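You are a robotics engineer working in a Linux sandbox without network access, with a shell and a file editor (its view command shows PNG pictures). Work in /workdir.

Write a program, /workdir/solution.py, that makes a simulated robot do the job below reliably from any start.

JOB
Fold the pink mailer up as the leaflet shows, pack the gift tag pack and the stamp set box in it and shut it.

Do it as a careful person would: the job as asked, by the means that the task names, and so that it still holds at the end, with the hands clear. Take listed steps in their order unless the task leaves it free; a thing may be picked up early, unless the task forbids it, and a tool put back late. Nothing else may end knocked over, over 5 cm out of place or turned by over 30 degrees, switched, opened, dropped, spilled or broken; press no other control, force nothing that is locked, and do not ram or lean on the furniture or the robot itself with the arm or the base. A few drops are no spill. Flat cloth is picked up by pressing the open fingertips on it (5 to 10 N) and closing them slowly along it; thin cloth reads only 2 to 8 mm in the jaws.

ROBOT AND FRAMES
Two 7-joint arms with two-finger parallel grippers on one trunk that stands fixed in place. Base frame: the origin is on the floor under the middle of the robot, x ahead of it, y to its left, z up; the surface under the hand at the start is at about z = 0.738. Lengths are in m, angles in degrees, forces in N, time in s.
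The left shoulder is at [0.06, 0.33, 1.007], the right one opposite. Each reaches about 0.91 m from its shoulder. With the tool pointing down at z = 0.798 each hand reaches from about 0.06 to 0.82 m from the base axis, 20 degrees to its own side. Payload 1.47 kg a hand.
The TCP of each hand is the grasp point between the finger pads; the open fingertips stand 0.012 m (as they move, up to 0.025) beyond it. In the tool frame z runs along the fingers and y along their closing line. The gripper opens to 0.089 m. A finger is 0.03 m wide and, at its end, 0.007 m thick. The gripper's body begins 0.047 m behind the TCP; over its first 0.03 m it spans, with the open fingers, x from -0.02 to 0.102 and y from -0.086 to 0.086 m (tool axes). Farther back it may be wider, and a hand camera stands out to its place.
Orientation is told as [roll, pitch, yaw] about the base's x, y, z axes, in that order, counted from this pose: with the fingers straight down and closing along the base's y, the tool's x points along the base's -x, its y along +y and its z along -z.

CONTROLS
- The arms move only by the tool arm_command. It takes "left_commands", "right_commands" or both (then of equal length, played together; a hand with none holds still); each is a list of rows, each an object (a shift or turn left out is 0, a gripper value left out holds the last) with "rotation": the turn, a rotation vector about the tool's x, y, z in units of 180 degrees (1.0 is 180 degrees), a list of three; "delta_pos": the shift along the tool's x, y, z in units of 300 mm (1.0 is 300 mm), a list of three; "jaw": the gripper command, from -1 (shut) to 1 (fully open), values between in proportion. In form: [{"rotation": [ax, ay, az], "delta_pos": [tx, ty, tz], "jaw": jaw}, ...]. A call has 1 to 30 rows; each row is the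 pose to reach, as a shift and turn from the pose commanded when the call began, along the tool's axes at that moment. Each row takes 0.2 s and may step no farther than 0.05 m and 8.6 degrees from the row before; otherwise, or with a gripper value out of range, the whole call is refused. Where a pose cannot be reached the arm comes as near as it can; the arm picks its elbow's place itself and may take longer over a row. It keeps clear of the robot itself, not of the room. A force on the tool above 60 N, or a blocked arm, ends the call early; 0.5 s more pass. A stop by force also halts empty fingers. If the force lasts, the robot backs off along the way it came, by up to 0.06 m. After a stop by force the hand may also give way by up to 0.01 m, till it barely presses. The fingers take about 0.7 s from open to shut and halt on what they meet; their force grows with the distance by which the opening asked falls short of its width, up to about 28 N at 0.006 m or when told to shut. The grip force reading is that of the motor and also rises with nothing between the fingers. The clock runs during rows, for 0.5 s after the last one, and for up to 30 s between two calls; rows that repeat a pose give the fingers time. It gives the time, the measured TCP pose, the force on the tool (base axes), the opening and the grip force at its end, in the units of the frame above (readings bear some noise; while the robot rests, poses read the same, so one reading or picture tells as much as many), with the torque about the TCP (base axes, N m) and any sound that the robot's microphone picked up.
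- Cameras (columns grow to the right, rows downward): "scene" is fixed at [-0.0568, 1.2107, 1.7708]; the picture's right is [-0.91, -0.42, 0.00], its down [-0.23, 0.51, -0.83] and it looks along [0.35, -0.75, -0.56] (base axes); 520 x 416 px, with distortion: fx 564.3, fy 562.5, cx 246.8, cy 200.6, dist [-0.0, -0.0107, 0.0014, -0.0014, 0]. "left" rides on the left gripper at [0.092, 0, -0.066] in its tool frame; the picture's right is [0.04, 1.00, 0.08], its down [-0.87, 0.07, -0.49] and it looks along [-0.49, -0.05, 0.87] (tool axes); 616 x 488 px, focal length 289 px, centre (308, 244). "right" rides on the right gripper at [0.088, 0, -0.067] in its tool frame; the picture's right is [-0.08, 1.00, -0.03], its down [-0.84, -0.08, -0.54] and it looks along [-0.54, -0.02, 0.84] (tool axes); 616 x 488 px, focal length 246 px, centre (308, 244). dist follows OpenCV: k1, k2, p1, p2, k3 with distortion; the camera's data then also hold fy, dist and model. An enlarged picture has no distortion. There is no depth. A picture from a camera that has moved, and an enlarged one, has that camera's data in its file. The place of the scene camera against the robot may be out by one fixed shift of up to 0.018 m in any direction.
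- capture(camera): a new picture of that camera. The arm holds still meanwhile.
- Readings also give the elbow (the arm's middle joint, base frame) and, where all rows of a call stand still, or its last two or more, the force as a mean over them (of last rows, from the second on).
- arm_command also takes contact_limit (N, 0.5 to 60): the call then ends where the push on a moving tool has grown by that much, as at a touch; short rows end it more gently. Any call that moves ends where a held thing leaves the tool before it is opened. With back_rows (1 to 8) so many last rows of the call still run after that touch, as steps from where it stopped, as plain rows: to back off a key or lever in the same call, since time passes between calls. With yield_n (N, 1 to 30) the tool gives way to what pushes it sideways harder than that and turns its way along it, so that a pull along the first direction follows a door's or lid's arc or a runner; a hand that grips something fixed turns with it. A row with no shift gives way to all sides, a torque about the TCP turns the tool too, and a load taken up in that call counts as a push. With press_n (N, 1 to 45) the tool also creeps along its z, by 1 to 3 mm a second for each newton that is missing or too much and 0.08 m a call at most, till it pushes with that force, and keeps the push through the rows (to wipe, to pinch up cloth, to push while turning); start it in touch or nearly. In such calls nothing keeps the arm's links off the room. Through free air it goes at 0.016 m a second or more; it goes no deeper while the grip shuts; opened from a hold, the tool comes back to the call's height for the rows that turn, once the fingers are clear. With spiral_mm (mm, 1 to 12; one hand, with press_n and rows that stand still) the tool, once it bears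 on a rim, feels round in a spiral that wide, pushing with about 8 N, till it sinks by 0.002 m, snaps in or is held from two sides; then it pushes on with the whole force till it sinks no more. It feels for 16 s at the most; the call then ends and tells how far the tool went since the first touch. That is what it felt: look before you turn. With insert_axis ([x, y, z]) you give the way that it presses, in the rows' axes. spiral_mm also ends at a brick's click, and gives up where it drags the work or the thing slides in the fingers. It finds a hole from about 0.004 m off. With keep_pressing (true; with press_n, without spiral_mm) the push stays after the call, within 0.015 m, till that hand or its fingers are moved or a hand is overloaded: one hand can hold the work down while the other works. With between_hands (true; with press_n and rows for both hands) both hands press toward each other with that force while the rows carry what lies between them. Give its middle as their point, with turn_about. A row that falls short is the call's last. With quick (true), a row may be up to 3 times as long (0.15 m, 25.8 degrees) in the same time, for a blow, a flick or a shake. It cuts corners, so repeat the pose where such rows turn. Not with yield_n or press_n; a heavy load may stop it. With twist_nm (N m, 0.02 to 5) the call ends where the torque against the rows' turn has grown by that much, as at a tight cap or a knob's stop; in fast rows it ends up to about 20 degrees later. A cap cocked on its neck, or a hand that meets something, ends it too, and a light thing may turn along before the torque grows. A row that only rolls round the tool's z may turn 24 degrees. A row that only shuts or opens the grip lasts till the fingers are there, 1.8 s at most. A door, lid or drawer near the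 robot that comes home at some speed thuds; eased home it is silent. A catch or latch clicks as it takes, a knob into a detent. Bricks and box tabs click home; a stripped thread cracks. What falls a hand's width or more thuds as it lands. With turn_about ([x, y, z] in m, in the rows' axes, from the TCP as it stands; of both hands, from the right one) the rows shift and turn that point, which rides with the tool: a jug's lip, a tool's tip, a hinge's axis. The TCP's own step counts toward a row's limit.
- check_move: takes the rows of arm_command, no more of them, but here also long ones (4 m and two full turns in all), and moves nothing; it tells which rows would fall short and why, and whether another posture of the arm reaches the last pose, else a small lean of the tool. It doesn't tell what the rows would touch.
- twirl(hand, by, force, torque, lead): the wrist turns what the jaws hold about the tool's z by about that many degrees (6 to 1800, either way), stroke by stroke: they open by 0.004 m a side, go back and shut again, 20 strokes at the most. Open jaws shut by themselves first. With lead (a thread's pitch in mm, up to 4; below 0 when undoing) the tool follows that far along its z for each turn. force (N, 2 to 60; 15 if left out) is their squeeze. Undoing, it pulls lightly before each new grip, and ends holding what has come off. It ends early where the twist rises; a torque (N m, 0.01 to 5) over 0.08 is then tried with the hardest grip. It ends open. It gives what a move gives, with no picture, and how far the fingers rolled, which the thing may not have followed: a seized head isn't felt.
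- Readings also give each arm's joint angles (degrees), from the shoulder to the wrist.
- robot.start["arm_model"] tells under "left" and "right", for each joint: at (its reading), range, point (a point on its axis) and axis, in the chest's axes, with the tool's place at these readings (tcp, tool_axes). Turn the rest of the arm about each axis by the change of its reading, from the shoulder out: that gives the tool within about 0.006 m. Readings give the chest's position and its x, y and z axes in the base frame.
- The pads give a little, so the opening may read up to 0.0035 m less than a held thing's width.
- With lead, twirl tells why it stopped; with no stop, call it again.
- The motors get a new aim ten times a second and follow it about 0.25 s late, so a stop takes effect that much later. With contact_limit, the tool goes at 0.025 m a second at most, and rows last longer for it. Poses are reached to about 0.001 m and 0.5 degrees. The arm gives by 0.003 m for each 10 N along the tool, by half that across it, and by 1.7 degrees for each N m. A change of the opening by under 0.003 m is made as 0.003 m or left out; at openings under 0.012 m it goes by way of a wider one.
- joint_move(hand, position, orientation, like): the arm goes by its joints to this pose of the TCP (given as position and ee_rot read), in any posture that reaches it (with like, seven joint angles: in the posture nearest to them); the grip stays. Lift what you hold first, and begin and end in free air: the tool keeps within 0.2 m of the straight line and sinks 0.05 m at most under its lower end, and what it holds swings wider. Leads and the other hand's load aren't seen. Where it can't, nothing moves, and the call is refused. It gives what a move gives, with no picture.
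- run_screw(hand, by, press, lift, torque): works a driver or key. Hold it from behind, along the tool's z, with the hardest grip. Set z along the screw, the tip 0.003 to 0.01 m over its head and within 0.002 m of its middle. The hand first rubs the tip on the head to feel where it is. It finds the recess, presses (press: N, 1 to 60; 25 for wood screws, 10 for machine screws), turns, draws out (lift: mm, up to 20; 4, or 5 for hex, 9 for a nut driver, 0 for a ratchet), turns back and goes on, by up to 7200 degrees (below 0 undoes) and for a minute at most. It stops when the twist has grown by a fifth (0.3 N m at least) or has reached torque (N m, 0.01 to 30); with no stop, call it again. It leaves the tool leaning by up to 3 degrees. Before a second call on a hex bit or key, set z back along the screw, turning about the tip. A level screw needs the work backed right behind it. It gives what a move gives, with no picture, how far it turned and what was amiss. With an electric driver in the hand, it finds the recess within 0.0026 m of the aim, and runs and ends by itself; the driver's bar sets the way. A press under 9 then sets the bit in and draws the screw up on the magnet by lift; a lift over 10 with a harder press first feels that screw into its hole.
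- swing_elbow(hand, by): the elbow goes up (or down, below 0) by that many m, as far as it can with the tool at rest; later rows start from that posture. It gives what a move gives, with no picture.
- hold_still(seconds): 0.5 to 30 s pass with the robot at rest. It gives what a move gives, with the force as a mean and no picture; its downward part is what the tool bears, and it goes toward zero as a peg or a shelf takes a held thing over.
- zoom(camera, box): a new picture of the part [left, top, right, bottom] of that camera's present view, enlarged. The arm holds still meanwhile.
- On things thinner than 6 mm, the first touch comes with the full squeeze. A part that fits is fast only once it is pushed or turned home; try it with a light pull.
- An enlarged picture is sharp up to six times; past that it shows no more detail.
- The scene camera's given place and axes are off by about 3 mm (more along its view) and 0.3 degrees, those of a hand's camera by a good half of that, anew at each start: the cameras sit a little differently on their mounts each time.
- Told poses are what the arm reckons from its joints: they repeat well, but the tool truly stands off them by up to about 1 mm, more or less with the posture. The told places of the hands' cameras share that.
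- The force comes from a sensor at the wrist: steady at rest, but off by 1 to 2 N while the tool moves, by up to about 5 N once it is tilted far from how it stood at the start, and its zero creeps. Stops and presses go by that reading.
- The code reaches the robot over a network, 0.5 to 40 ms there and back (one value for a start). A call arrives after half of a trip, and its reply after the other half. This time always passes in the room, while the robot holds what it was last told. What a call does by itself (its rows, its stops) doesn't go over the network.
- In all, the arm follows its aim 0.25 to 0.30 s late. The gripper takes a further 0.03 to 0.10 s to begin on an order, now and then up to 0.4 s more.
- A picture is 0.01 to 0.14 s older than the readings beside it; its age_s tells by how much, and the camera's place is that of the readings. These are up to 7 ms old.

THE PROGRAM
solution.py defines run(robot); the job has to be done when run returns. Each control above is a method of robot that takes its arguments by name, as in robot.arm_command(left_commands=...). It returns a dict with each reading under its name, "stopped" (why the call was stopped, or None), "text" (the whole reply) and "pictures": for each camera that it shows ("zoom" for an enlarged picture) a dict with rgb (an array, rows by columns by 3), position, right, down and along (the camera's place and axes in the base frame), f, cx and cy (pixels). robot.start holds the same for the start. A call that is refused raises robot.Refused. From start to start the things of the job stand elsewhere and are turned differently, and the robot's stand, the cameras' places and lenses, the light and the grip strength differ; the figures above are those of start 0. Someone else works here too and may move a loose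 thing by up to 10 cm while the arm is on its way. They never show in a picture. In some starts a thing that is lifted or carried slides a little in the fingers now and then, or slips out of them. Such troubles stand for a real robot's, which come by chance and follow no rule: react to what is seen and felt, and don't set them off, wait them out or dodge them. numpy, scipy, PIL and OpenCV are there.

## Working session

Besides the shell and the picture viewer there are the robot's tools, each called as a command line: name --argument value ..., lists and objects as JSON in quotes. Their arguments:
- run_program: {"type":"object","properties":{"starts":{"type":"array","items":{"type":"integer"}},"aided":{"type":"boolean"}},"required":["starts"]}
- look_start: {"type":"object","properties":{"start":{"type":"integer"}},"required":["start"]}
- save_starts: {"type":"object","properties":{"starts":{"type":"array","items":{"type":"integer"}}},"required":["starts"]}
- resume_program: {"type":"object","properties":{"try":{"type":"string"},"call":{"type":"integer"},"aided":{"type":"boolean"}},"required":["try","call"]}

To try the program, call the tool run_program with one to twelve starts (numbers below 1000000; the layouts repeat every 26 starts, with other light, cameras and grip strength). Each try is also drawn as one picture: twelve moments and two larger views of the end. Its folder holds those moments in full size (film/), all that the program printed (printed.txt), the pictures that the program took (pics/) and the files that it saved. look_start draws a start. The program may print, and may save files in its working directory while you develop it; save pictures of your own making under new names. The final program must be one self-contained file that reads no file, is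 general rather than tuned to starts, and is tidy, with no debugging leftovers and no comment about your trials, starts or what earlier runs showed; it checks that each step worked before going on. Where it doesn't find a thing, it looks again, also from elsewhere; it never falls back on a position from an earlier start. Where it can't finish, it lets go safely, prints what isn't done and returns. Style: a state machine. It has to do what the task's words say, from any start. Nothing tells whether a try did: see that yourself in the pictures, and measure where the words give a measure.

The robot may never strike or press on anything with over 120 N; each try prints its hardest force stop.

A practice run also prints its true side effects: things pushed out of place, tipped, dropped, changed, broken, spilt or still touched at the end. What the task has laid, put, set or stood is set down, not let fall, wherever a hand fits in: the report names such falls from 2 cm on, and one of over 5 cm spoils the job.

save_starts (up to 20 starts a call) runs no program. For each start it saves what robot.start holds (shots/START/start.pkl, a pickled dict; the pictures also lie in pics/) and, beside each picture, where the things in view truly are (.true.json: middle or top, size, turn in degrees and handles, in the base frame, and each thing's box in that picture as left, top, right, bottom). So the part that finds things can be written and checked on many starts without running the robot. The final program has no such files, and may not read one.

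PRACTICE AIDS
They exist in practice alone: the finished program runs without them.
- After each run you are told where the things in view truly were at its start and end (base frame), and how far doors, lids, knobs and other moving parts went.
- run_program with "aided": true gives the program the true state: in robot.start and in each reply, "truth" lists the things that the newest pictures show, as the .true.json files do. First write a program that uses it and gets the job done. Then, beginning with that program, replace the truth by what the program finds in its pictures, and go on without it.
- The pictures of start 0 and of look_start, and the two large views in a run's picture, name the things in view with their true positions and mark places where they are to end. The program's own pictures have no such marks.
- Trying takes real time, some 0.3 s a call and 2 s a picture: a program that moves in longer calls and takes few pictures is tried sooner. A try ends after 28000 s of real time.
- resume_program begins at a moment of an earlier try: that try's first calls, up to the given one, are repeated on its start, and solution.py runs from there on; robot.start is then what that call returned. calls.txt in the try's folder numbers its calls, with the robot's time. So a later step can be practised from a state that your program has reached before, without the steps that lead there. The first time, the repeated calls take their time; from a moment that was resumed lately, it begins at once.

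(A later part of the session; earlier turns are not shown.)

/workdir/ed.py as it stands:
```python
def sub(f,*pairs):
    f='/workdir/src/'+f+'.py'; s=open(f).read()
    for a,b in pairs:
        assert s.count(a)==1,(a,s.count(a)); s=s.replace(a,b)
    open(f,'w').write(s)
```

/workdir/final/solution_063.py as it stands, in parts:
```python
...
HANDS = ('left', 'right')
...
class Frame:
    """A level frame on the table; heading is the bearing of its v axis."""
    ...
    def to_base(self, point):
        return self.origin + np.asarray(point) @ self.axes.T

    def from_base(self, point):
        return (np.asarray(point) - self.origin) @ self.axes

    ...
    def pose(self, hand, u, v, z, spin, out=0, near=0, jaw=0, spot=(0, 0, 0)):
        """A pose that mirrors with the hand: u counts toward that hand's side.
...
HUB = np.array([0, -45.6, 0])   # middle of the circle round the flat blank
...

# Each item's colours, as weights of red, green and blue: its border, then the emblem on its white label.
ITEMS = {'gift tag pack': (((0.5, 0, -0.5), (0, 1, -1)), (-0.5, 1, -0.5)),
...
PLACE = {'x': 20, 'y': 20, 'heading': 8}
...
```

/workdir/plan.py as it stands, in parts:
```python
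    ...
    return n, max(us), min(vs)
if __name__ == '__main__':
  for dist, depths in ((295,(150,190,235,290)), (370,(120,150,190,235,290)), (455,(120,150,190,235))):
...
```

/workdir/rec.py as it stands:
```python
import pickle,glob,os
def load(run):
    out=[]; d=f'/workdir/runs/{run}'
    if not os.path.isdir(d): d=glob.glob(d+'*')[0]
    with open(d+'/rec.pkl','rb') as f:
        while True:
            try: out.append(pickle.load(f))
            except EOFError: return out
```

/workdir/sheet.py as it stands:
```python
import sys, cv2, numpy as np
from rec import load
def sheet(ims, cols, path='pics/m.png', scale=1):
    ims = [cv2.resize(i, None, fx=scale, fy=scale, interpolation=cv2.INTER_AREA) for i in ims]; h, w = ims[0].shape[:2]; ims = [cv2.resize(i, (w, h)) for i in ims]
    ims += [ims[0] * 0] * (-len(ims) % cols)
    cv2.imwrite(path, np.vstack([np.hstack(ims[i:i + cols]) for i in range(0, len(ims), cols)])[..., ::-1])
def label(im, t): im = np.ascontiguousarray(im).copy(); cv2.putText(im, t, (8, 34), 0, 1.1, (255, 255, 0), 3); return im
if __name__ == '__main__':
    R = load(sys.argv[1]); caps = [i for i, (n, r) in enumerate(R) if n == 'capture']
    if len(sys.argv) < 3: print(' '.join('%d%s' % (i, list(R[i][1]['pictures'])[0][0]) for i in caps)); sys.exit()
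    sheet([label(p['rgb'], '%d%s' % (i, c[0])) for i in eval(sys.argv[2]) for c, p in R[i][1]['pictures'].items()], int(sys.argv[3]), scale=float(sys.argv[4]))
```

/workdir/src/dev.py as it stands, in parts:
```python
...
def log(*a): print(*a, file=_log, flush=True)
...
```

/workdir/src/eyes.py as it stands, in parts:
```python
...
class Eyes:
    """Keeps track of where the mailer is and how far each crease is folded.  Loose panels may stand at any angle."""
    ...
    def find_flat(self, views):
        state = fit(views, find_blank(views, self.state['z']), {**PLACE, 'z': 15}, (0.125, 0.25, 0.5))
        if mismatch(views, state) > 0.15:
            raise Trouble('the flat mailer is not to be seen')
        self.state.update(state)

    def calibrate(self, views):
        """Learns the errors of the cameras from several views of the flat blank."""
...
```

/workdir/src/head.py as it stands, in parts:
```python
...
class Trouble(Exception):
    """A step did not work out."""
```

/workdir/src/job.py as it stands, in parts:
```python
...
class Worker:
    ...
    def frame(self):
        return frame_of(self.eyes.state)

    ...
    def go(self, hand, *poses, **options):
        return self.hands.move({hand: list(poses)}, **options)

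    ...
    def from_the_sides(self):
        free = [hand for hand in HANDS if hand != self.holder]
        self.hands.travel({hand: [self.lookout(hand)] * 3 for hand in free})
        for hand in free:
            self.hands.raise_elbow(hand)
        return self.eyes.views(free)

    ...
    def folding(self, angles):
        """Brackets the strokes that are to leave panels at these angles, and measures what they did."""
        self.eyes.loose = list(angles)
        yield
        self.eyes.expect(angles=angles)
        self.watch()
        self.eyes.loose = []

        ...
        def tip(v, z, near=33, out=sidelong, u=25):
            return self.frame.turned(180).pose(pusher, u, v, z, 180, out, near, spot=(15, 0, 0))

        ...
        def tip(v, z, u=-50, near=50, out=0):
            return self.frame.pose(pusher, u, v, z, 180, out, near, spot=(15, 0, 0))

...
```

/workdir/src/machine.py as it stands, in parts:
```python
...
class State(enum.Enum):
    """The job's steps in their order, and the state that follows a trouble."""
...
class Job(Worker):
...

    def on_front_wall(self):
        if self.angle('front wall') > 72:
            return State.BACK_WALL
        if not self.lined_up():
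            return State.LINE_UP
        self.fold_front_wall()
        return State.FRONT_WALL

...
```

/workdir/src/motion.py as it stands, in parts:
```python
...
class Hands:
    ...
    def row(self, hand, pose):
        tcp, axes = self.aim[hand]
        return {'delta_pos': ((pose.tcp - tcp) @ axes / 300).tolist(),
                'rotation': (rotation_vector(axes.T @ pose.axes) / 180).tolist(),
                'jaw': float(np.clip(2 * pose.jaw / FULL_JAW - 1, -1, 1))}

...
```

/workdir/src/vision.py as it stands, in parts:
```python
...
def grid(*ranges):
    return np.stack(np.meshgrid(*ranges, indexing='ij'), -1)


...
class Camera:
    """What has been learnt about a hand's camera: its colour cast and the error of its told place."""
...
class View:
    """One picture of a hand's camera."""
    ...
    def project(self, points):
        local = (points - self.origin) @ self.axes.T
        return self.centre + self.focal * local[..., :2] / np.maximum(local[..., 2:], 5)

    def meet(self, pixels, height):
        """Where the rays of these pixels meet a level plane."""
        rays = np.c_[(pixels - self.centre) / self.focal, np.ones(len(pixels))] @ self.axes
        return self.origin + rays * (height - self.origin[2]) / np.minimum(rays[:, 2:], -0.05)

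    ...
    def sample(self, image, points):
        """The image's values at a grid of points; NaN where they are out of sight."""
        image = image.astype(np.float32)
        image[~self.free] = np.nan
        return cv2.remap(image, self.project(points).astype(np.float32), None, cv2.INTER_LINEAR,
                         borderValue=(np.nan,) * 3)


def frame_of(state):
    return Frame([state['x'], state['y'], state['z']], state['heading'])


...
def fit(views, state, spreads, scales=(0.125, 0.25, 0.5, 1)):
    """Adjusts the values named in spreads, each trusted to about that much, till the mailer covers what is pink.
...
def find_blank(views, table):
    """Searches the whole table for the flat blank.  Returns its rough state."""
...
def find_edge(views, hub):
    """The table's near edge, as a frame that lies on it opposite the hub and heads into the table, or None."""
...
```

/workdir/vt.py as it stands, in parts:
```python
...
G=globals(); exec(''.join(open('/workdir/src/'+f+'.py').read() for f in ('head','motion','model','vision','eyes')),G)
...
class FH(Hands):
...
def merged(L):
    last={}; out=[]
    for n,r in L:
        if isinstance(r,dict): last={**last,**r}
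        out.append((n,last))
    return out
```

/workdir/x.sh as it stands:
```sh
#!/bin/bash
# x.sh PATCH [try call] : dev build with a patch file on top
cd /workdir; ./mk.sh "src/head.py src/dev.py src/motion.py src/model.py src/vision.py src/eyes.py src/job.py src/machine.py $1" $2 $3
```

run_program --starts '[16,18]' --aided true

```text
start 16: the program ran to its end; ended at 165 s after 134 calls; force stops 3, the hardest at 87 N; side effects: none; picture: runs/066_start16/film.png
truly, at the start (base frame, m): pink mailer middle [0.512, 0.082, 0.748], turned 171.0 degrees; gift tag pack middle [0.53, 0.362, 0.756], turned 51.0 degrees; pink mailer inside top [0.512, 0.078, 0.749], turned 171.0 degrees; stamp set box middle [0.521, -0.248, 0.755], turned -133.0 degrees; pink mailer lid middle [0.487, -0.083, 0.748], turned to -0.0 degrees (shut 90.0, open 0.0); pink mailer tuck flap middle [0.475, -0.162, 0.748], turned to -0.0 degrees (shut 90.0, open 0.0); pink mailer right lid wing middle [0.388, -0.069, 0.748], turned to 0.0 degrees (shut 90.0, open 0.0); pink mailer back wall middle [0.499, -0.001, 0.748], turned to -0.0 degrees (shut 90.0, open 0.0); pink mailer left lid wing middle [0.585, -0.099, 0.748], turned to 0.0 degrees (shut 90.0, open 0.0); pink mailer right back ear middle [0.392, 0.017, 0.748], turned to 0.0 degrees (shut 90.0, open 0.0); pink mailer left back ear middle [0.607, -0.016, 0.748], turned to 0.0 degrees (shut 90.0, open 0.0); pink mailer right outer wall middle [0.394, 0.1, 0.748], turned to -0.0 degrees (shut 90.0, open 0.0); pink mailer right front ear middle [0.417, 0.181, 0.748], turned to -0.0 degrees (shut 90.0, open 0.0); pink mailer right wall top middle [0.361, 0.105, 0.748], turned to -0.0 degrees (shut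 90.0, open 0.0); pink mailer left outer wall middle [0.63, 0.064, 0.748], turned to -0.0 degrees (shut 90.0, open 0.0); pink mailer right inner wall middle [0.328, 0.11, 0.748], turned to -0.0 degrees (shut 90.0, open 0.0)
truly, at the end (base frame, m): pink mailer middle [0.501, 0.035, 0.748], turned -61.0 degrees; gift tag pack middle [0.523, 0.374, 0.756], turned 50.0 degrees; pink mailer inside top [0.505, 0.037, 0.749], turned -61.0 degrees; stamp set box middle [0.521, -0.248, 0.755], turned -133.0 degrees; pink mailer right back ear middle [0.627, -0.018, 0.748], turned to 0.0 degrees (shut 90.0, open 0.0); pink mailer left back ear middle [0.52, 0.171, 0.748], turned to 0.0 degrees (shut 90.0, open 0.0); pink mailer right wall top middle [0.576, -0.098, 0.748], turned to 0.0 degrees (shut 90.0, open 0.0); pink mailer left wall top middle [0.426, 0.169, 0.748], turned to -0.0 degrees (shut 90.0, open 0.0); pink mailer left inner wall middle [0.41, 0.198, 0.748], turned to 0.0 degrees (shut 90.0, open 0.0); pink mailer right inner wall middle [0.593, -0.127, 0.748], turned to -0.0 degrees (shut 90.0, open 0.0); pink mailer right outer wall middle [0.56, -0.068, 0.748], turned to 0.0 degrees (shut 90.0, open 0.0); pink mailer left outer wall middle [0.443, 0.139, 0.748], turned to 0.0 degrees (shut 90.0, open 0.0); pink mailer right lid wing middle [0.696, 0.031, 0.748], turned to 0.0 degrees (shut 90.0, open 0.0); pink mailer left lid wing middle [0.598, 0.205, 0.748], turned to 0.0 degrees (shut 90.0, open 0.0); pink mailer right front ear middle [0.482, -0.1, 0.748], turned to 0.0 degrees (shut 90.0, open 0.0); pink mailer back wall middle [0.575, 0.077, 0.748], turned to 0.0 degrees (shut 90.0, open 0.0)
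truly, parts that move: pink mailer lid turns from 90 (shut) to 0 (open) degrees: -0 at the start, -0 to -0 on the way, -0 at the end; pink mailer tuck flap turns from 90 (shut) to 0 (open) degrees: -0 at the start, -0 to -0 on the way, 0 at the end; pink mailer right lid wing turns from 90 (shut) to 0 (open) degrees: 0 at the start, 0 to 0 on the way, 0 at the end; pink mailer back wall turns from 90 (shut) to 0 (open) degrees: -0 at the start, -0 to -0 on the way, 0 at the end; pink mailer left lid wing turns from 90 (shut) to 0 (open) degrees: 0 at the start, 0 to 0 on the way, 0 at the end; pink mailer right back ear turns from 90 (shut) to 0 (open) degrees: 0 at the start, 0 to 0 on the way, 0 at the end; pink mailer left back ear turns from 90 (shut) to 0 (open) degrees: 0 at the start, 0 to 0 on the way, 0 at the end; pink mailer right outer wall turns from 90 (shut) to 0 (open) degrees: -0 at the start, -0 to -0 on the way, 0 at the end
While folding the front wall: stopped in row 6 (left hand): the force on the tool passed its limit at 87 N (the readings are from after the stop); the commanded pose is now the measured one
While folding the front wall: stopped in row 6 (left hand): the force on the tool passed its limit at 73 N (the readings are from after the stop); the commanded pose is now the measured one
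While folding the front wall: stopped in row 6 (left hand): the force on the tool passed its limit at 82 N (the readings are from after the stop); the commanded pose is now the measured one

start 18: the program ran to its end; ended at 463 s after 310 calls; force stops 0; side effects: none; picture: runs/066_start18/film.png
truly, at the start (base frame, m): pink mailer middle [0.623, 0.039, 0.744], turned 172.0 degrees; gift tag pack middle [0.541, 0.344, 0.751], turned 83.0 degrees; pink mailer inside top [0.622, 0.035, 0.745], turned 172.0 degrees; stamp set box middle [0.57, -0.285, 0.751], turned -12.0 degrees; pink mailer right front ear middle [0.527, 0.136, 0.744], turned to -0.0 degrees (shut 90.0, open 0.0); pink mailer right inner wall middle [0.438, 0.065, 0.744], turned to 0.0 degrees (shut 90.0, open 0.0); pink mailer right wall top middle [0.471, 0.06, 0.744], turned to 0.0 degrees (shut 90.0, open 0.0); pink mailer right outer wall middle [0.505, 0.056, 0.744], turned to -0.0 degrees (shut 90.0, open 0.0); pink mailer front wall middle [0.635, 0.122, 0.744], turned to 0.0 degrees (shut 90.0, open 0.0); pink mailer right back ear middle [0.504, -0.028, 0.744], turned to 0.0 degrees (shut 90.0, open 0.0); pink mailer left front ear middle [0.742, 0.106, 0.744], turned to -0.0 degrees (shut 90.0, open 0.0); pink mailer back wall middle [0.611, -0.045, 0.744], turned to -0.0 degrees (shut 90.0, open 0.0)
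truly, at the end (base frame, m): pink mailer right wall top middle [0.512, 0.06, 0.805], turned to 90.2 degrees (shut 90.0, open 0.0); pink mailer left wall top middle [0.546, -0.107, 0.805], turned to 90.9 degrees (shut 90.0, open 0.0); pink mailer right lid wing middle [0.513, 0.051, 0.78], turned to 92.6 degrees (shut 90.0, open 0.0); pink mailer right outer wall middle [0.511, 0.063, 0.775], turned to 89.5 degrees (shut 90.0, open 0.0); pink mailer left lid wing middle [0.543, -0.098, 0.78], turned to 93.2 degrees (shut 90.0, open 0.0); pink mailer right inner wall middle [0.513, 0.056, 0.775], turned to 89.1 degrees (shut 90.0, open 0.0); pink mailer left outer wall middle [0.546, -0.11, 0.775], turned to 89.6 degrees (shut 90.0, open 0.0); pink mailer left inner wall middle [0.545, -0.103, 0.775], turned to 88.4 degrees (shut 90.0, open 0.0); pink mailer lid middle [0.528, -0.024, 0.802], turned to 91.3 degrees (shut 90.0, open 0.0); pink mailer back wall middle [0.476, -0.034, 0.774], turned to 91.2 degrees (shut 90.0, open 0.0); pink mailer front wall middle [0.582, -0.013, 0.774], turned to 89.2 degrees (shut 90.0, open 0.0)
truly, parts that move: pink mailer right front ear turns from 90 (shut) to 0 (open) degrees: -0 at the start, -30.6 to 153.8 on the way, 89.5 at the end; pink mailer right inner wall turns from 90 (shut) to 0 (open) degrees: 0 at the start, 0 to 106.3 on the way, 89.1 at the end; pink mailer right wall top turns from 90 (shut) to 0 (open) degrees: 0 at the start, -0.4 to 99.4 on the way, 90.2 at the end; pink mailer right outer wall turns from 90 (shut) to 0 (open) degrees: -0 at the start, -0 to 90.4 on the way, 89.5 at the end; pink mailer front wall turns from 90 (shut) to 0 (open) degrees: 0 at the start, 0 to 147.6 on the way, 89.2 at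 the end; pink mailer right back ear turns from 90 (shut) to 0 (open) degrees: 0 at the start, -33.1 to 146.6 on the way, 89.5 at the end; pink mailer left front ear turns from 90 (shut) to 0 (open) degrees: -0 at the start, -30.6 to 154.1 on the way, 89.5 at the end; pink mailer back wall turns from 90 (shut) to 0 (open) degrees: -0 at the start, -0 to 149.7 on the way, 91.2 at the end
The mailer is folded, packed and shut.
```

```bash
cd /workdir; cut -c1-150 runs/066_start16/log.txt | head -24; sed -n '/^def find_edge/,/return edge/p' src/vision.py; cat vt.py | head -40; python3 sheet.py 066_start16 "[3,4]" 2 1
```

```text
edge [420.4 -10.1 750.6] 30.0
  #10 gift  [-26. 280.  -0.] err[-1.  1. -2.] -0 t0
#13 17s gripped 12 L:w47.1 M(512 82 748) 81 t0
#15 19s down -1 L:w47.1 M(512 82 748) 81 t0
touched l 747.2
#28 38s slid 50 {'left': array([133.8,  82. ])} L:F(3 1 5)e(0 0 0) R:F(-0 -0 6)e(-1 1 0) M(469 72 748) 127 t0
touched r 746.9
#41 57s slid 50 {'right': array([ -71.5, -236. ])} L:F(-0 -1 7)e(-0 0 -0) R:F(2 1 4)e(0 0 0) M(481 59 748) 176 t0
  #48 see ERR(3 -0 -0) 0
touched l 747.0
#53 74s slid 37 {'left': array([182. , -49.5])} L:F(-3 3 5)e(0 0 0) R:F(1 -0 7)e(-1 -1 0) M(495 38 748) -151 t0
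#62 84s press R:F(1 -5 21)e(0 0 0) M(494 38 748) -150 t0
#63 85s TROUBLE fold_front_wall>go>move: stopped in row 6 (left hand): the force on the tool passed its limit at 87 N (the readings are from after the
  #82 see fw=-1/0? lfe=-0/0? rfe=0/0
#87 112s press R:F(1 -6 21)e(0 0 0) M(498 36 748) -150 t0 stops so far: 1, the hardest at 87 N
#88 114s TROUBLE fold_front_wall>go>move: stopped in row 6 (left hand): the force on the tool passed its limit at 73 N (the readings are from after th
  #107 see fw=-1/0? lfe=0/0 rfe=0/0
#112 141s press L:F(0 1 0)e(0 -2 1) R:F(1 -5 21)e(0 0 0) M(498 39 748) -150 t0 stops so far: 2, the hardest at 87 N
#113 143s TROUBLE fold_front_wall>go>move: stopped in row 6 (left hand): the force on the tool passed its limit at 82 N (the readings are from after t
  #132 untwist l -27>-7
  #134 see fw=-1/0? lfe=-0/0 rfe=1/0?
EXC RuntimeError('guard FRONT_WALL') ['run:1467', 'run:1424', 'guard:100']
ARM l u528 z416 j3 46 j4 142 j5 77 j7 152
ARM r u165 z365 j3 20 j4 117 j5 28 j7 83
def find_edge(views, hub):
    """The table's near edge, as a frame that lies on it opposite the hub and heads into the table, or None."""
    depths, found = np.arange(-380, -90, 2.0), []
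    for heading in np.arange(-30, 30.1, 0.5):
        points = Frame(hub, heading).to_base(grid(np.arange(-350, 351, 7.0), depths, [0])[:, :, 0])
        steps = []
        for view in views:
            colour = view.sample(view.rgb, points)
            colour[~(view.sample(view.pink, points) < 0.5) | (colour[..., 1] < 0.45) | (points[..., 0] < 235)] = np.nan
            steps.append(np.abs(colour[:, 4:] - colour[:, :-4]).sum(-1))
        steps = np.concatenate(steps)
        seen = np.isfinite(steps).sum(0) > 40
        strength = np.nanpercentile(steps[:, seen], 30, axis=0)
        found += [(value, depth, heading) for value, depth in zip(strength - np.median(strength), depths[2:-2][seen])]
    edge, found = None, [line for line in found if line[0] > 0.06]
    while found:
        strength, depth, heading = max(found)
        edge = Frame(Frame(hub, heading).to_base([0, depth, 0]), heading)
        found = [line for line in found if line[0] > 0.3 * strength and line[1] > depth + 14]
    return edge
import sys,time,pickle,json,glob,numpy as np,cv2,math
sys.path.insert(0,'/workdir')
from rec import load
G=globals(); exec(''.join(open('/workdir/src/'+f+'.py').read() for f in ('head','motion','model','vision','eyes')),G)
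np.set_printoptions(precision=1,suppress=True,linewidth=200)
class FH(Hands):
    def __init__(s,r): s.reply=r; s.load={h:0 for h in HANDS if r[h+"_finger_force"]>6 and r[h+"_grip_width"]>.03}
def true_pose(things):
    """pose from all pivots that lie in the floor's plane"""
    T={t['name'].replace('pink mailer ',''):t for t in things}
    ref={'pink mailer':(0,0),'front wall':(0,54),'back wall':(0,-54),'left outer wall':(88.3,0),'right outer wall':(-88.3,0)}
    flat=lambda n:abs(T.get(n,{}).get('now',9))<.6
    if flat('back wall'): ref['lid']=(0,-114.8); ref['tuck flap']=(0,-219.4)
    for n,s in (('left',1),('right',-1)):
        if flat(n+' outer wall'): ref[n+' wall top']=(s*149.4,0); ref[n+' inner wall']=(s*156.1,0)
    A=[];B=[]
    for n,p in ref.items():
        if n in T: A.append(complex(*p)); q=T[n].get('pivot',T[n]['centre']); B.append(complex(q[0],q[1])*1000)
    if 'pink mailer' not in T: return None
    m=T['pink mailer']; A=np.array(A);B=np.array(B)
    r=((B-B.mean())*(A-A.mean()).conj()).sum()+3300*np.exp(1j*math.radians(m['yaw']-180)); r/=abs(r); o=(B-r*A).mean()
    return dict(x=o.real,y=o.imag,z=(sum(m['foot_top_z'])+m['centre'][2])/3*1000-1.6,heading=wrap(math.degrees(np.angle(r))+90))
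def err(s,t): return np.array([s['x']-t['x'],s['y']-t['y'],s['z']-t['z'],wrap(s['heading']-t['heading'])])
def merged(L):
    last={}; out=[]
    for n,r in L:
        if isinstance(r,dict): last={**last,**r}
        out.append((n,last))
    return out
```

View /workdir/pics/m.png

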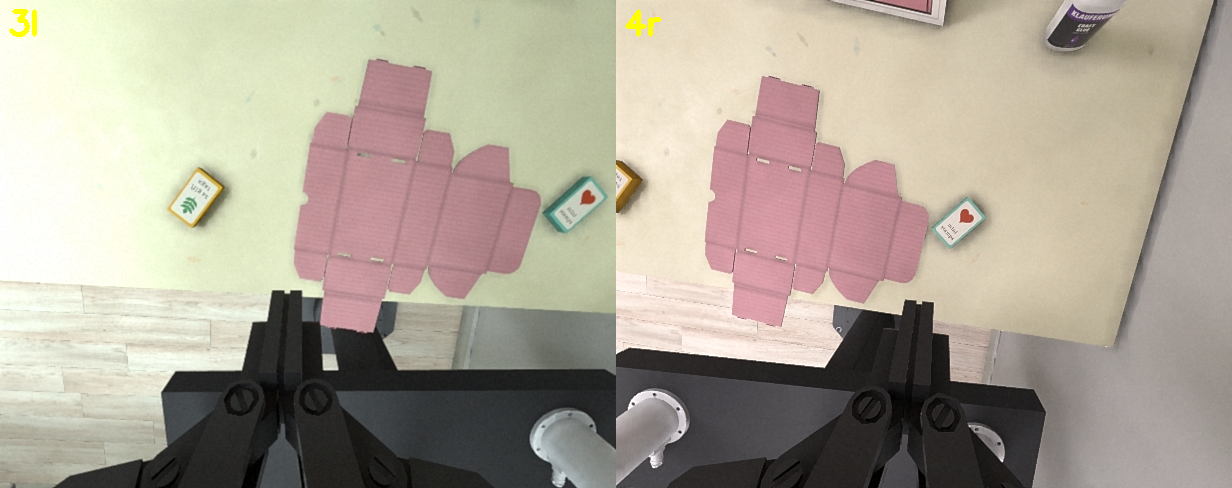

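```bash
cd /workdir && cat runs/063_start13/pics/003_left.json | tr -d ' \n' | cut -c1-500; echo; cat > edgeeval.py <<'E'
"""old against new edge finder on the survey pictures of all runs"""
from vt import *
import os,re
old=dict(G); src=open('final/solution_063.py').read(); exec(src[src.index('def find_edge'):src.index("# Each item's colours")],old)
class VH:
    load={}
    def __init__(s): s.p={h:Frame([0,0,740],0).pose(h,200,500,360,180,near=17) for h in HANDS}
    def measured(s,h): return s.p[h].tcp,s.p[h].axes
    def opening(s,h): return 0
def views(run):
    V=[]
    for h in HANDS:
        f=sorted(glob.glob(f'runs/{run}/pics/*_{h}.png'))[1]; j=json.load(open(f[:-3]+'json'))
        j['rgb']=cv2.imread(f)[...,::-1]; V.append(View(j,Camera(h),VH()))
    return V
runs={}
for r in sorted(os.listdir('runs')):
    if r[:3] in ('042','043','047','051','054','057','060','063') or int(r[:3])>66 and os.path.exists(f'runs/{r}/pics/004_right.png'): runs.setdefault(int(r.split('start')[1]),r)
cache=pickle.load(open('/tmp/edge.pkl','rb')) if os.path.exists('/tmp/edge.pkl') else {}
if __name__=='__main__':
  for n in sorted(runs,key=lambda n:(n%26,n)):
    V=views(runs[n])
    if n not in cache:
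        s=fit(V,find_blank(V,740),{**PLACE,'z':15},(0.125,0.25,0.5)); hub=frame_of(s).to_base(HUB); e=old['find_edge'](V,hub); cache[n]=hub,e.from_base(hub)[1],e.heading; pickle.dump(cache,open('/tmp/edge.pkl','wb'))
    hub,d,h=cache[n]; t=time.time(); G['DBG']=[]; e=find_edge(V,hub)
    print(n,'old %.0f %.1f'%(d,h),'new',e and '%.0f %.1f'%(e.from_base(hub)[1],e.heading),*G['DBG'])
E
python3 - <<'E'
s=open('/workdir/src/vision.py').read(); a=s.index('def find_edge'); b=s.index('    return edge\n',a)+len('    return edge\n')
s=s[:a]+'''def find_edge(views, hub):
    """The table's near edge, as a frame that lies on it opposite the hub and heads into the table, or None.

    Lines drawn over the table toward the robot each vote for the first step in colour that they meet.
    """
    points, votes = hub + grid(np.arange(40, -380, -2.0), np.arange(-400, 401, 2.0), [0])[:, :, 0], []
    for view in views:
        colour = view.sample(view.rgb, points)
        colour[cv2.dilate(np.uint8(view.sample(view.pink, points) > 0.5), np.ones((5, 5))) > 0] = np.nan
        colour = cv2.GaussianBlur(colour, (5, 3), 0)
        steps = np.abs(colour[4:] - colour[:-4]).sum(-1)
        clear = steps > 0.03 + 3 * np.nanmedian(steps[:50])
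        peaks = clear[1:-1] & (steps[1:-1] >= steps[2:]) & (steps[1:-1] >= steps[:-2])
        votes += [points[3 + line.argmax(), i] for i, line in enumerate(peaks.T) if line.any()]
    votes, lines = np.reshape(votes, (-1, 3)), []
    for heading in np.arange(-30, 30.1, 0.25):
        depths = Frame(hub, heading).from_base(votes[votes[:, 0] > 235])[:, 1]
        support = np.convolve(np.histogram(depths, np.arange(-380.5, -60))[0], [0.3, 0.6, 0.9, 1, 0.9, 0.6, 0.3], 'same')
        lines.append((support.max(), support.argmax() - 380, heading))
    support, depth, heading = max(lines); DBG.extend([len(votes), round(support), round(max([l[0] for l in lines if abs(l[2] - heading) > 6 or abs(l[1] - depth) > 25]))])
    return Frame(Frame(hub, heading).to_base([0, depth, 0]), heading) if support > 80 else None
'''+s[b:]
open('/workdir/src/vision.py','w').write(s)
E
python3 edgeeval.py
```

```text
0 old 238 -10.0 new 236 -9.8 580 229 60
26 old 236 -9.5 new 236 -9.8 625 239 60
1 old 248 -12.5 new 250 -12.5 572 291 62
27 old 250 -13.0 new 250 -12.5 641 374 43
2 old 252 -10.5 new 250 -10.5 615 281 62
28 old 250 -10.5 new 249 -10.5 567 339 45
3 old 274 15.0 new 272 14.2 564 144 54
29 old 272 14.5 new 270 14.2 560 295 46
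4 old 216 -8.5 new 213 -9.2 620 303 54
30 old 214 -9.0 new 213 -9.2 620 321 53
5 old 298 -5.5 new 299 -5.0 588 197 46
31 old 302 -5.0 new 300 -5.0 598 158 49cat: runs/063_start13/pics/003_left.json: No such file or directory
numpy/_core/fromnumeric.py:3860: RuntimeWarning: Mean of empty slice.
  return _methods._mean(a, axis=axis, dtype=dtype,
numpy/_core/_methods.py:144: RuntimeWarning: invalid value encountered in divide
  ret = ret.dtype.type(ret / rcount)
Traceback (most recent call last):
  File "/workdir/edgeeval.py", line 24, in <module>
    s=fit(V,find_blank(V,740),{**PLACE,'z':15},(0.125,0.25,0.5)); hub=frame_of(s).to_base(HUB); e=old['find_edge'](V,hub); cache[n]=hub,e.from_base(hub)[1],e.heading; pickle.dump(cache,open('/tmp/edge.pkl','wb'))
                                                                                                                                        ^^^^^^^^^^^
AttributeError: 'NoneType' object has no attribute 'from_base'
```

```bash
cd /workdir && ls runs/042_start6/pics | head -5 | tr '\n' ' '; ls runs | grep "start6$" | tr '\n' ' '; sed -i "s/('042','043'/('041','043'/; s/^    V=views(runs\[n\])/    V=views(runs[n])\n    if abs(V[0].origin[2]-1200)>60: print(n,'not a survey'); continue/" edgeeval.py; python3 edgeeval.py 2>&1 | tail -n +13
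```

```text
118_right.json 118_right.png 122_left.json 122_left.png 123_right.json 030_start6 031_start6 034_start6 037_start6 040_start6 041_start6 042_start6 6 old 242 15.5 new 242 15.5 533 146 53
33 old 214 0.5 new 214 1.2 655 243 61
8 old 224 9.5 new 223 8.8 648 237 63
9 old 176 7.0 new 173 7.8 659 115 63
35 old 172 7.0 new 173 7.0 648 145 65
36 old 214 8.5 new 215 8.8 630 367 44
11 old 214 -14.5 new 214 -14.0 659 293 77
12 old 212 -9.0 new 212 -8.5 729 379 53
13 old 200 -9.0 new 200 -9.2 685 427 54
14 old 246 8.0 new 248 8.2 651 210 44
15 old 232 12.0 new 231 11.8 659 368 48
16 old 100 29.5 new 154 -3.2 616 245 57
17 old 234 14.0 new 229 14.5 707 191 54
18 old 254 11.5 new 253 11.2 684 272 50
```

```bash
cd /workdir && cat > /tmp/ev.py <<'E'
import sys; sys.path.insert(0,'/workdir')
from edgeeval import *
import vt
src=open('/workdir/src/vision.py').read(); f=src[src.index('def find_edge'):]; f=f.replace("    for heading in np.arange(-30","    DBG.append(votes)\n    for heading in np.arange(-30"); exec(f,vt.G)
I=[]
for n in map(int,sys.argv[1:]):
    V=views(runs[n]); hub=cache[n][0]; row=[]
    for v in V:
        vt.G['DBG']=[]; vt.G['find_edge']([v],hub); P=vt.G['DBG'][0]
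        im=np.clip(v.rgb*v.camera.neutral-8,0,255).astype(np.uint8)[...,::-1].copy()
        for p in v.project(P): cv2.circle(im,tuple(int(a) for a in p),1,(0,0,255),-1)
        row.append(cv2.resize(im,None,fx=.55,fy=.55,interpolation=cv2.INTER_AREA))
    I.append(np.hstack(row))
cv2.imwrite('/workdir/pics/m.png',np.vstack([np.hstack(I[i:i+2]) for i in range(0,len(I),2)]))
E
python3 /tmp/ev.py 9 3 6 31
```

```text
(no output)
```

View /workdir/pics/m.png

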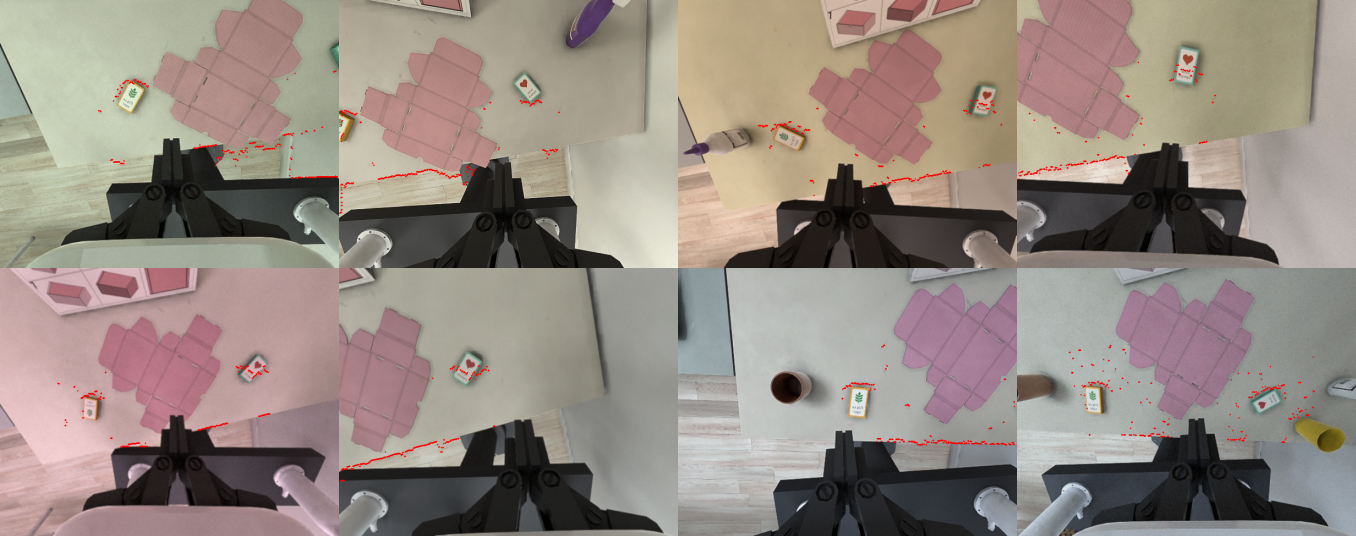

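```bash
cd /workdir && grep -n "def survey" -A14 src/job.py && grep -n "def fold_front_wall" -A26 src/job.py | tail -12 && python3 - <<'E'
from ed import sub
sub('vision',("cv2.GaussianBlur(colour, (5, 3), 0)","cv2.GaussianBlur(colour, (7, 3), 0)"),
("""        support = np.convolve(np.histogram(depths, np.arange(-380.5, -60))[0], [0.3, 0.6, 0.9, 1, 0.9, 0.6, 0.3], 'same')""",
"""        support = np.convolve(np.histogram(depths, np.arange(-380.5, -60))[0], np.hanning(13), 'same')"""))
E
cat > /tmp/e4.py <<'E'
import sys; sys.path.insert(0,'/workdir')
from vt import *
import vt
for run in '043_start0 054_start26 043_start1 054_start27 043_start3 054_start29 047_start5 054_start31 041_start6 047_start8 051_start9 054_start35 066_start16 066_start18'.split():
    L=merged(load(run)); C={h:Camera(h) for h in HANDS}
    V=[View(list(r['pictures'].values())[0],C[list(r['pictures'])[0]],FH(r)) for n,r in L[:14] if n=='capture'][:4]
    E=Eyes(None,None); E.cameras=C; E.find_flat(V[:2]); out=[]
    for vs in (V[:2],V):
        if len(vs)==4: E.calibrate(V)
        hub=frame_of(E.state).to_base(HUB); vt.G['DBG']=[]; e=find_edge(vs,hub); out+=[e and '%.0f %.1f'%(e.from_base(hub)[1],e.heading),vt.G['DBG']]
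    print(run,*out)
E
python3 /tmp/e4.py
```

```text
88:    def survey(self):
89-        for hand in HANDS:
90-            self.hands.raise_elbow(hand)
91-        views = self.from_above(next(self.vantages))
92-        self.eyes.find_flat(views)
93-        self.edge = find_edge(views, self.frame.to_base(HUB))
94-        if not self.edge:
95-            raise Trouble("the table's edge is not to be seen")
96-        depth = np.clip(500 + self.edge.from_base([0, 0, 0])[1], 110, 190)
97-        self.bench = Frame(self.edge.to_base([0, depth, 0]), self.edge.heading)
98-        self.eyes.calibrate(views + self.from_the_sides()); log('edge', self.edge.origin, self.edge.heading); seen(self)
99-        self.items = {name: find_item(views, name, self.frame.origin[2]) for name in ITEMS}
100-
101-    def locate(self, name):
102-        """The item as it was last seen.  Where it has been lost, it is searched for."""
220-                           holder: [self.hands.pose[holder], *[hold(40)] * 3]})
221-        self.confirm(*HANDS)
222-        self.hands.press(holder, hold(3), 24); st(self, 'press')
223-        with self.folding({'front wall': 88, 'left front ear': -20, 'right front ear': -20}):
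224-            self.go(pusher, tip(-124, -14), *map(arc, range(-16, 135, 15)), stride=20); st(self, 'folded')
225-            self.crease(pusher, arc, 'front wall')
226-            self.go(pusher, arc(115), arc(95), arc(76), tip(-105, 90), tip(-110, 120, 12, 0, 115))
227-            self.hands.lift(holder)
228-            self.go(holder, hold(110))
229-
230-    def wall_grip(self, hand, angle, jaw, height=28, out=20, frame=None):
231-        return (frame or self.frame).pose(hand, 33, 54 + height * cos(angle), 1.5 + height * sin(angle), 270,Traceback (most recent call last):
  File "/tmp/e4.py", line 6, in <module>
    V=[View(list(r['pictures'].values())[0],C[list(r['pictures'])[0]],FH(r)) for n,r in L[:14] if n=='capture'][:4]
       ~~~~^^^^^^^^^^^^^^^^^^^^^^^^^^^^^^^^^^^^^^^^^^^^^^^^^^^^^^^^^^^^^^^^^
  File "<string>", line 374, in __init__
  File "<string>", line 144, in measured
AttributeError: 'FH' object has no attribute 'height_error'
```

```bash
cd /workdir && sed -i 's/    def __init__(s,r): s.reply=r; /    def __init__(s,r): s.reply=r; s.height_error=dict.fromkeys(HANDS,0); /' vt.py && python3 /tmp/e4.py
```

```text
043_start0 236 -9.8 [573, 230, 75] 236 -9.8 [1191, 530, 166]
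054_start26 236 -9.8 [623, 240, 76] 236 -9.8 [1247, 625, 150]
043_start1 250 -12.5 [563, 304, 68] 249 -12.5 [1180, 706, 123]
054_start27 250 -12.5 [634, 387, 54] 249 -12.2 [1259, 716, 116]
043_start3 273 14.8 [554, 166, 64] 272 14.0 [1107, 362, 115]
054_start29 270 14.2 [554, 313, 59] 272 14.0 [1186, 616, 113]
047_start5 299 -5.0 [585, 220, 57] 300 -5.2 [1207, 582, 113]
054_start31 300 -5.0 [596, 172, 50] 301 -5.2 [1222, 456, 98]
041_start6 242 15.5 [533, 164, 60] 242 14.8 [1125, 476, 118]
047_start8 223 8.8 [643, 285, 77] 224 9.2 [1281, 732, 124]
051_start9 173 7.8 [654, 128, 74] 176 6.5 [1250, 359, 139]
054_start35 173 7.2 [641, 169, 76] 173 7.0 [1236, 422, 160]
066_start16 154 -3.2 [613, 277, 64] 154 -3.2 [1141, 434, 178]
066_start18 253 11.2 [689, 332, 61] 252 11.0 [1349, 768, 122]
```

```bash
cd /workdir && python3 - <<'E'
from ed import sub
s=open('src/vision.py').read(); a=s.index("; DBG.extend"); b=s.index('\n',a); open('src/vision.py','w').write(s[:a]+s[b:])
sub('vision',("""    return Frame(Frame(hub, heading).to_base([0, depth, 0]), heading) if support > 80 else None""",
"""    if support < 50 * len(views):
        raise Trouble("the table's edge is not to be seen")
    return Frame(Frame(hub, heading).to_base([0, depth, 0]), heading)"""),("heads into the table, or None.","heads into the table."))
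sub('job',("""    def survey(self):
""","""    def find_bench(self, views):
        self.edge = find_edge(views, self.frame.to_base(HUB))
        depth = np.clip(500 + self.edge.from_base([0, 0, 0])[1], 110, 190)
        self.bench = Frame(self.edge.to_base([0, depth, 0]), self.edge.heading)

    def survey(self):
"""),
("""        self.edge = find_edge(views, self.frame.to_base(HUB))
        if not self.edge:
            raise Trouble("the table's edge is not to be seen")
        depth = np.clip(500 + self.edge.from_base([0, 0, 0])[1], 110, 190)
        self.bench = Frame(self.edge.to_base([0, depth, 0]), self.edge.heading)
        self.eyes.calibrate(views + self.from_the_sides()); log(""","""        self.find_bench(views)
        views += self.from_the_sides()
        self.eyes.calibrate(views)
        self.hands.have_touched.clear()
        self.find_bench(views); log("""),
("""        with self.folding({'front wall': 88, 'left front ear': -20, 'right front ear': -20}):
            self.go(pusher, tip(-124, -14), *map""","""        self.go(pusher, tip(-125, 10))
        if not self.go(pusher, tip(-124, -14), stride=5, contact_limit=12):
            self.edge = None
            raise Trouble("the table's edge is not where it was seen")
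        with self.folding({'front wall': 88, 'left front ear': -20, 'right front ear': -20}):
            self.go(pusher, *map"""))
sub('machine',("""    def on_front_wall(self):
""","""    def on_front_wall(self):
        if not self.edge:
            return State.SURVEY
"""))
E
cat > src/xq.py <<'E'
# one injected trouble in the middle of each stroke
_st = st; _todo = ['slid', 'folded', 'turned', 'upright', 'ear folded', 'lowered', 'g', 'caged']
_todo += ['tuck', 'wing']
def st(job, tag, full=False):
    _st(job, tag, full)
    for t in _todo:
        if tag == t or tag.startswith(t + ' '):
            _todo.remove(t); raise Trouble('injected at ' + t)
E
grep -o "st(self, '[a-z ]*" src/job.py | cut -c11- | tr '\n' ','; ./x.sh src/xq.py
```

```text
slid ,held ,press,folded,gripped ,left,turned,press side,upright,folded,released,held,ear folded,lid pushed,level,lifted,lowered,level,down,g,i,j,pressed ,gripped ,down ,above,tuck gripped,tuck folded,wing up,wing pinched,behind,caged,half,over,entered,in,down,up,pressed ,
```

run_program --starts '[16]' --aided true

```text
start 16: the program ran to its end; ended at 216 s after 163 calls; force stops 0; side effects: none; picture: runs/067_start16/film.png
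truly, at the start (base frame, m): pink mailer middle [0.512, 0.082, 0.748], turned 171.0 degrees; gift tag pack middle [0.53, 0.362, 0.756], turned 51.0 degrees; pink mailer inside top [0.512, 0.078, 0.749], turned 171.0 degrees; stamp set box middle [0.521, -0.248, 0.755], turned -133.0 degrees; pink mailer lid middle [0.487, -0.083, 0.748], turned to -0.0 degrees (shut 90.0, open 0.0); pink mailer tuck flap middle [0.475, -0.162, 0.748], turned to -0.0 degrees (shut 90.0, open 0.0); pink mailer right lid wing middle [0.388, -0.069, 0.748], turned to 0.0 degrees (shut 90.0, open 0.0); pink mailer back wall middle [0.499, -0.001, 0.748], turned to -0.0 degrees (shut 90.0, open 0.0); pink mailer left lid wing middle [0.585, -0.099, 0.748], turned to 0.0 degrees (shut 90.0, open 0.0); pink mailer right back ear middle [0.392, 0.017, 0.748], turned to 0.0 degrees (shut 90.0, open 0.0); pink mailer left back ear middle [0.607, -0.016, 0.748], turned to 0.0 degrees (shut 90.0, open 0.0); pink mailer right outer wall middle [0.394, 0.1, 0.748], turned to -0.0 degrees (shut 90.0, open 0.0); pink mailer right front ear middle [0.417, 0.181, 0.748], turned to -0.0 degrees (shut 90.0, open 0.0); pink mailer right wall top middle [0.361, 0.105, 0.748], turned to -0.0 degrees (shut 90.0, open 0.0); pink mailer left outer wall middle [0.63, 0.064, 0.748], turned to -0.0 degrees (shut 90.0, open 0.0); pink mailer right inner wall middle [0.328, 0.11, 0.748], turned to -0.0 degrees (shut 90.0, open 0.0)
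truly, at the end (base frame, m): pink mailer middle [0.666, -0.01, 0.774], turned 64.0 degrees; gift tag pack middle [0.53, 0.362, 0.756], turned 51.0 degrees; pink mailer inside top [0.662, -0.008, 0.773], turned 64.0 degrees; stamp set box middle [0.522, -0.255, 0.755], turned -133.0 degrees; pink mailer left front ear middle [0.658, -0.126, 0.829], turned to -19.3 degrees (shut 90.0, open 0.0); pink mailer left inner wall middle [0.584, -0.178, 0.774], turned to 0.3 degrees (shut 90.0, open 0.0); pink mailer left wall top middle [0.599, -0.148, 0.774], turned to -0.3 degrees (shut 90.0, open 0.0); pink mailer right lid wing middle [0.565, 0.15, 0.748], turned to 0.4 degrees (shut 90.0, open 0.0); pink mailer left outer wall middle [0.614, -0.117, 0.774], turned to 0.0 degrees (shut 90.0, open 0.0); pink mailer lid middle [0.521, 0.06, 0.748], turned to -0.3 degrees (shut 90.0, open 0.0); pink mailer tuck flap middle [0.45, 0.095, 0.748], turned to 1.2 degrees (shut 90.0, open 0.0); pink mailer left back ear middle [0.549, -0.074, 0.749], turned to 0.1 degrees (shut 90.0, open 0.0); pink mailer right back ear middle [0.645, 0.121, 0.749], turned to 0.4 degrees (shut 90.0, open 0.0); pink mailer left lid wing middle [0.477, -0.029, 0.748], turned to 0.1 degrees (shut 90.0, open 0.0); pink mailer back wall middle [0.596, 0.024, 0.748], turned to 28.1 degrees (shut 90.0, open 0.0); pink mailer front wall middle [0.698, -0.026, 0.827], turned to 84.4 degrees (shut 90.0, open 0.0)
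truly, parts that move: pink mailer lid turns from 90 (shut) to 0 (open) degrees: -0 at the start, -0.5 to 10.7 on the way, -0.3 at the end; pink mailer tuck flap turns from 90 (shut) to 0 (open) degrees: -0 at the start, -0 to 3.3 on the way, 1.2 at the end; pink mailer right lid wing turns from 90 (shut) to 0 (open) degrees: 0 at the start, 0 to 0.4 on the way, 0.4 at the end; pink mailer back wall turns from 90 (shut) to 0 (open) degrees: -0 at the start, -0 to 71.1 on the way, 28.1 at the end; pink mailer left lid wing turns from 90 (shut) to 0 (open) degrees: 0 at the start, 0 to 0.1 on the way, 0.1 at the end; pink mailer right back ear turns from 90 (shut) to 0 (open) degrees: 0 at the start, 0 to 0.5 on the way, 0.4 at the end; pink mailer left back ear turns from 90 (shut) to 0 (open) degrees: 0 at the start, 0 to 0.1 on the way, 0.1 at the end; pink mailer right outer wall turns from 90 (shut) to 0 (open) degrees: -0 at the start, -0 to 0.5 on the way, 0.1 at the end
While laying it at the table's edge: injected at slid
While folding the front wall: injected at folded
While folding the back wall: injected at turned
While folding the back wall: injected at upright
While folding the back wall: the mailer has been moved
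```

```bash
cd /workdir && cut -c1-140 runs/067_start16/log.txt
```

```text
edge [351.9  46.7 746.1] -3.5
  #10 stamp [  60. -325.   -0.] err[ 1.  0. -0.] -0 t0
#13 17s gripped 12 R:w46.5 M(512 82 748) 81 t0
#15 19s down -1 R:w46.5 M(512 82 748) 81 t0
touched r 747.0
#29 44s slid 98 {'right': array([ -71.5, -236. ])} L:F(-0 1 6)e(-0 -0 0) R:F(1 -2 4)e(0 0 0) M(485 59 748) 174 t0
#29 44s TROUBLE line_up>swivel>slide>st: injected at slid L:F(-0 1 6)e(-0 -0 0) R:F(1 -2 4)e(0 0 0) M(485 59 748) 174 t0 bw=-0 fw=0 lbe=0 lf
touched l 747.2
touched r 747.0
#60 79s slid 3 {'left': array([175., -50.]), 'right': array([-175.,  -50.])} L:F(-1 3 5)e(0 0 0) R:F(1 2 6)e(0 0 0) M(437 61 748) 176 t0
#69 88s press R:F(4 -3 23)e(0 0 0) M(433 62 748) 177 t0
#72 93s folded L:F(-0 -4 1)e(-1 -2 -0) R:F(2 4 21)e(-1 5 -0) M(439 65 748) 175 t0 fw=127
#72 93s TROUBLE fold_front_wall>st: injected at folded L:F(-0 -4 1)e(-1 -2 -0) R:F(2 4 21)e(-1 5 -0) M(439 65 748) 175 t0 bw=0 fw=127 lbe=0 
  #90 see fw=66/66? lfe=1/0 rfe=-0/0
#95 119s press R:F(4 -2 22)e(0 0 0) M(434 64 748) 176 t0 fw=66
#98 126s folded L:F(-0 -2 1)e(-0 -1 0) R:F(4 -3 25)e(-0 0 -0) M(435 65 748) 176 t0 fw=133
#101 135s held 152 L:F(-2 -3 9)e(-0 1 3) R:F(5 -1 24)e(-0 1 -0) M(436 65 748) 176 t0 fw=150 lfe=-39 rfe=-39
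  #108 see fw=88/88? lfe=-20/-19 rfe=-21/-19
#113 150s gripped 2.7 M(435 64 748) 175 t0 fw=89 lfe=-19 rfe=-19
#114 156s turned L:F(-1 -1 5)e(-2 0 0) M(586 34 748) -3 t0 fw=100
#114 156s TROUBLE turn_round>st: injected at turned L:F(-1 -1 5)e(-2 0 0) M(586 34 748) -3 t0 bw=0 fw=100 lbe=0 lfe=-19 liw=0 low=0 lwt=0 li
  #123 untwist l -48>-17
#130 175s press side R:F(4 -3 18)e(0 0 0) M(584 40 748) -3 t0 fw=88
#131 179s upright R:F(5 -3 23)e(-2 2 -0) M(588 41 748) -4 t0 bw=70 lid=11 tf=3
#131 179s TROUBLE fold_back_wall>st: injected at upright R:F(5 -3 23)e(-2 2 -0) M(588 41 748) -4 t0 bw=70 fw=88 lbe=0 llw=0 lid=11 rbe=0 rfe
  #144 see ERR(-4 1 -26) 2 bw=-1/28 lbe=2/0 rbe=0/0 mis0.17
  #148 see ERR(0 3 -26) -1
#148 199s TROUBLE turn_round>grip_front_wall>confirm: the mailer has been moved M(666 -10 774) -26 t28 bw=28 fw=84 lbe=0 lfe=-19 liw=-0 low=
  #163 see ERR(-1 7 -26) 0 bw=0/28 lbe=2/0 rbe=-1/0 mis0.15
EXC RuntimeError('guard BACK_WALL') ['run:1488', 'run:1437', 'guard:100']
ARM l u336 z301 j3 109 j4 168 j5 77 j7 115
ARM r u401 z375 j3 24 j4 146 j5 54 j7 105
real time 313
```

```bash
cd /workdir; sed -i "s/'upright', //" src/xq.py && ./x.sh src/xq.py 067_start16 130
```

```text
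(no output)
```

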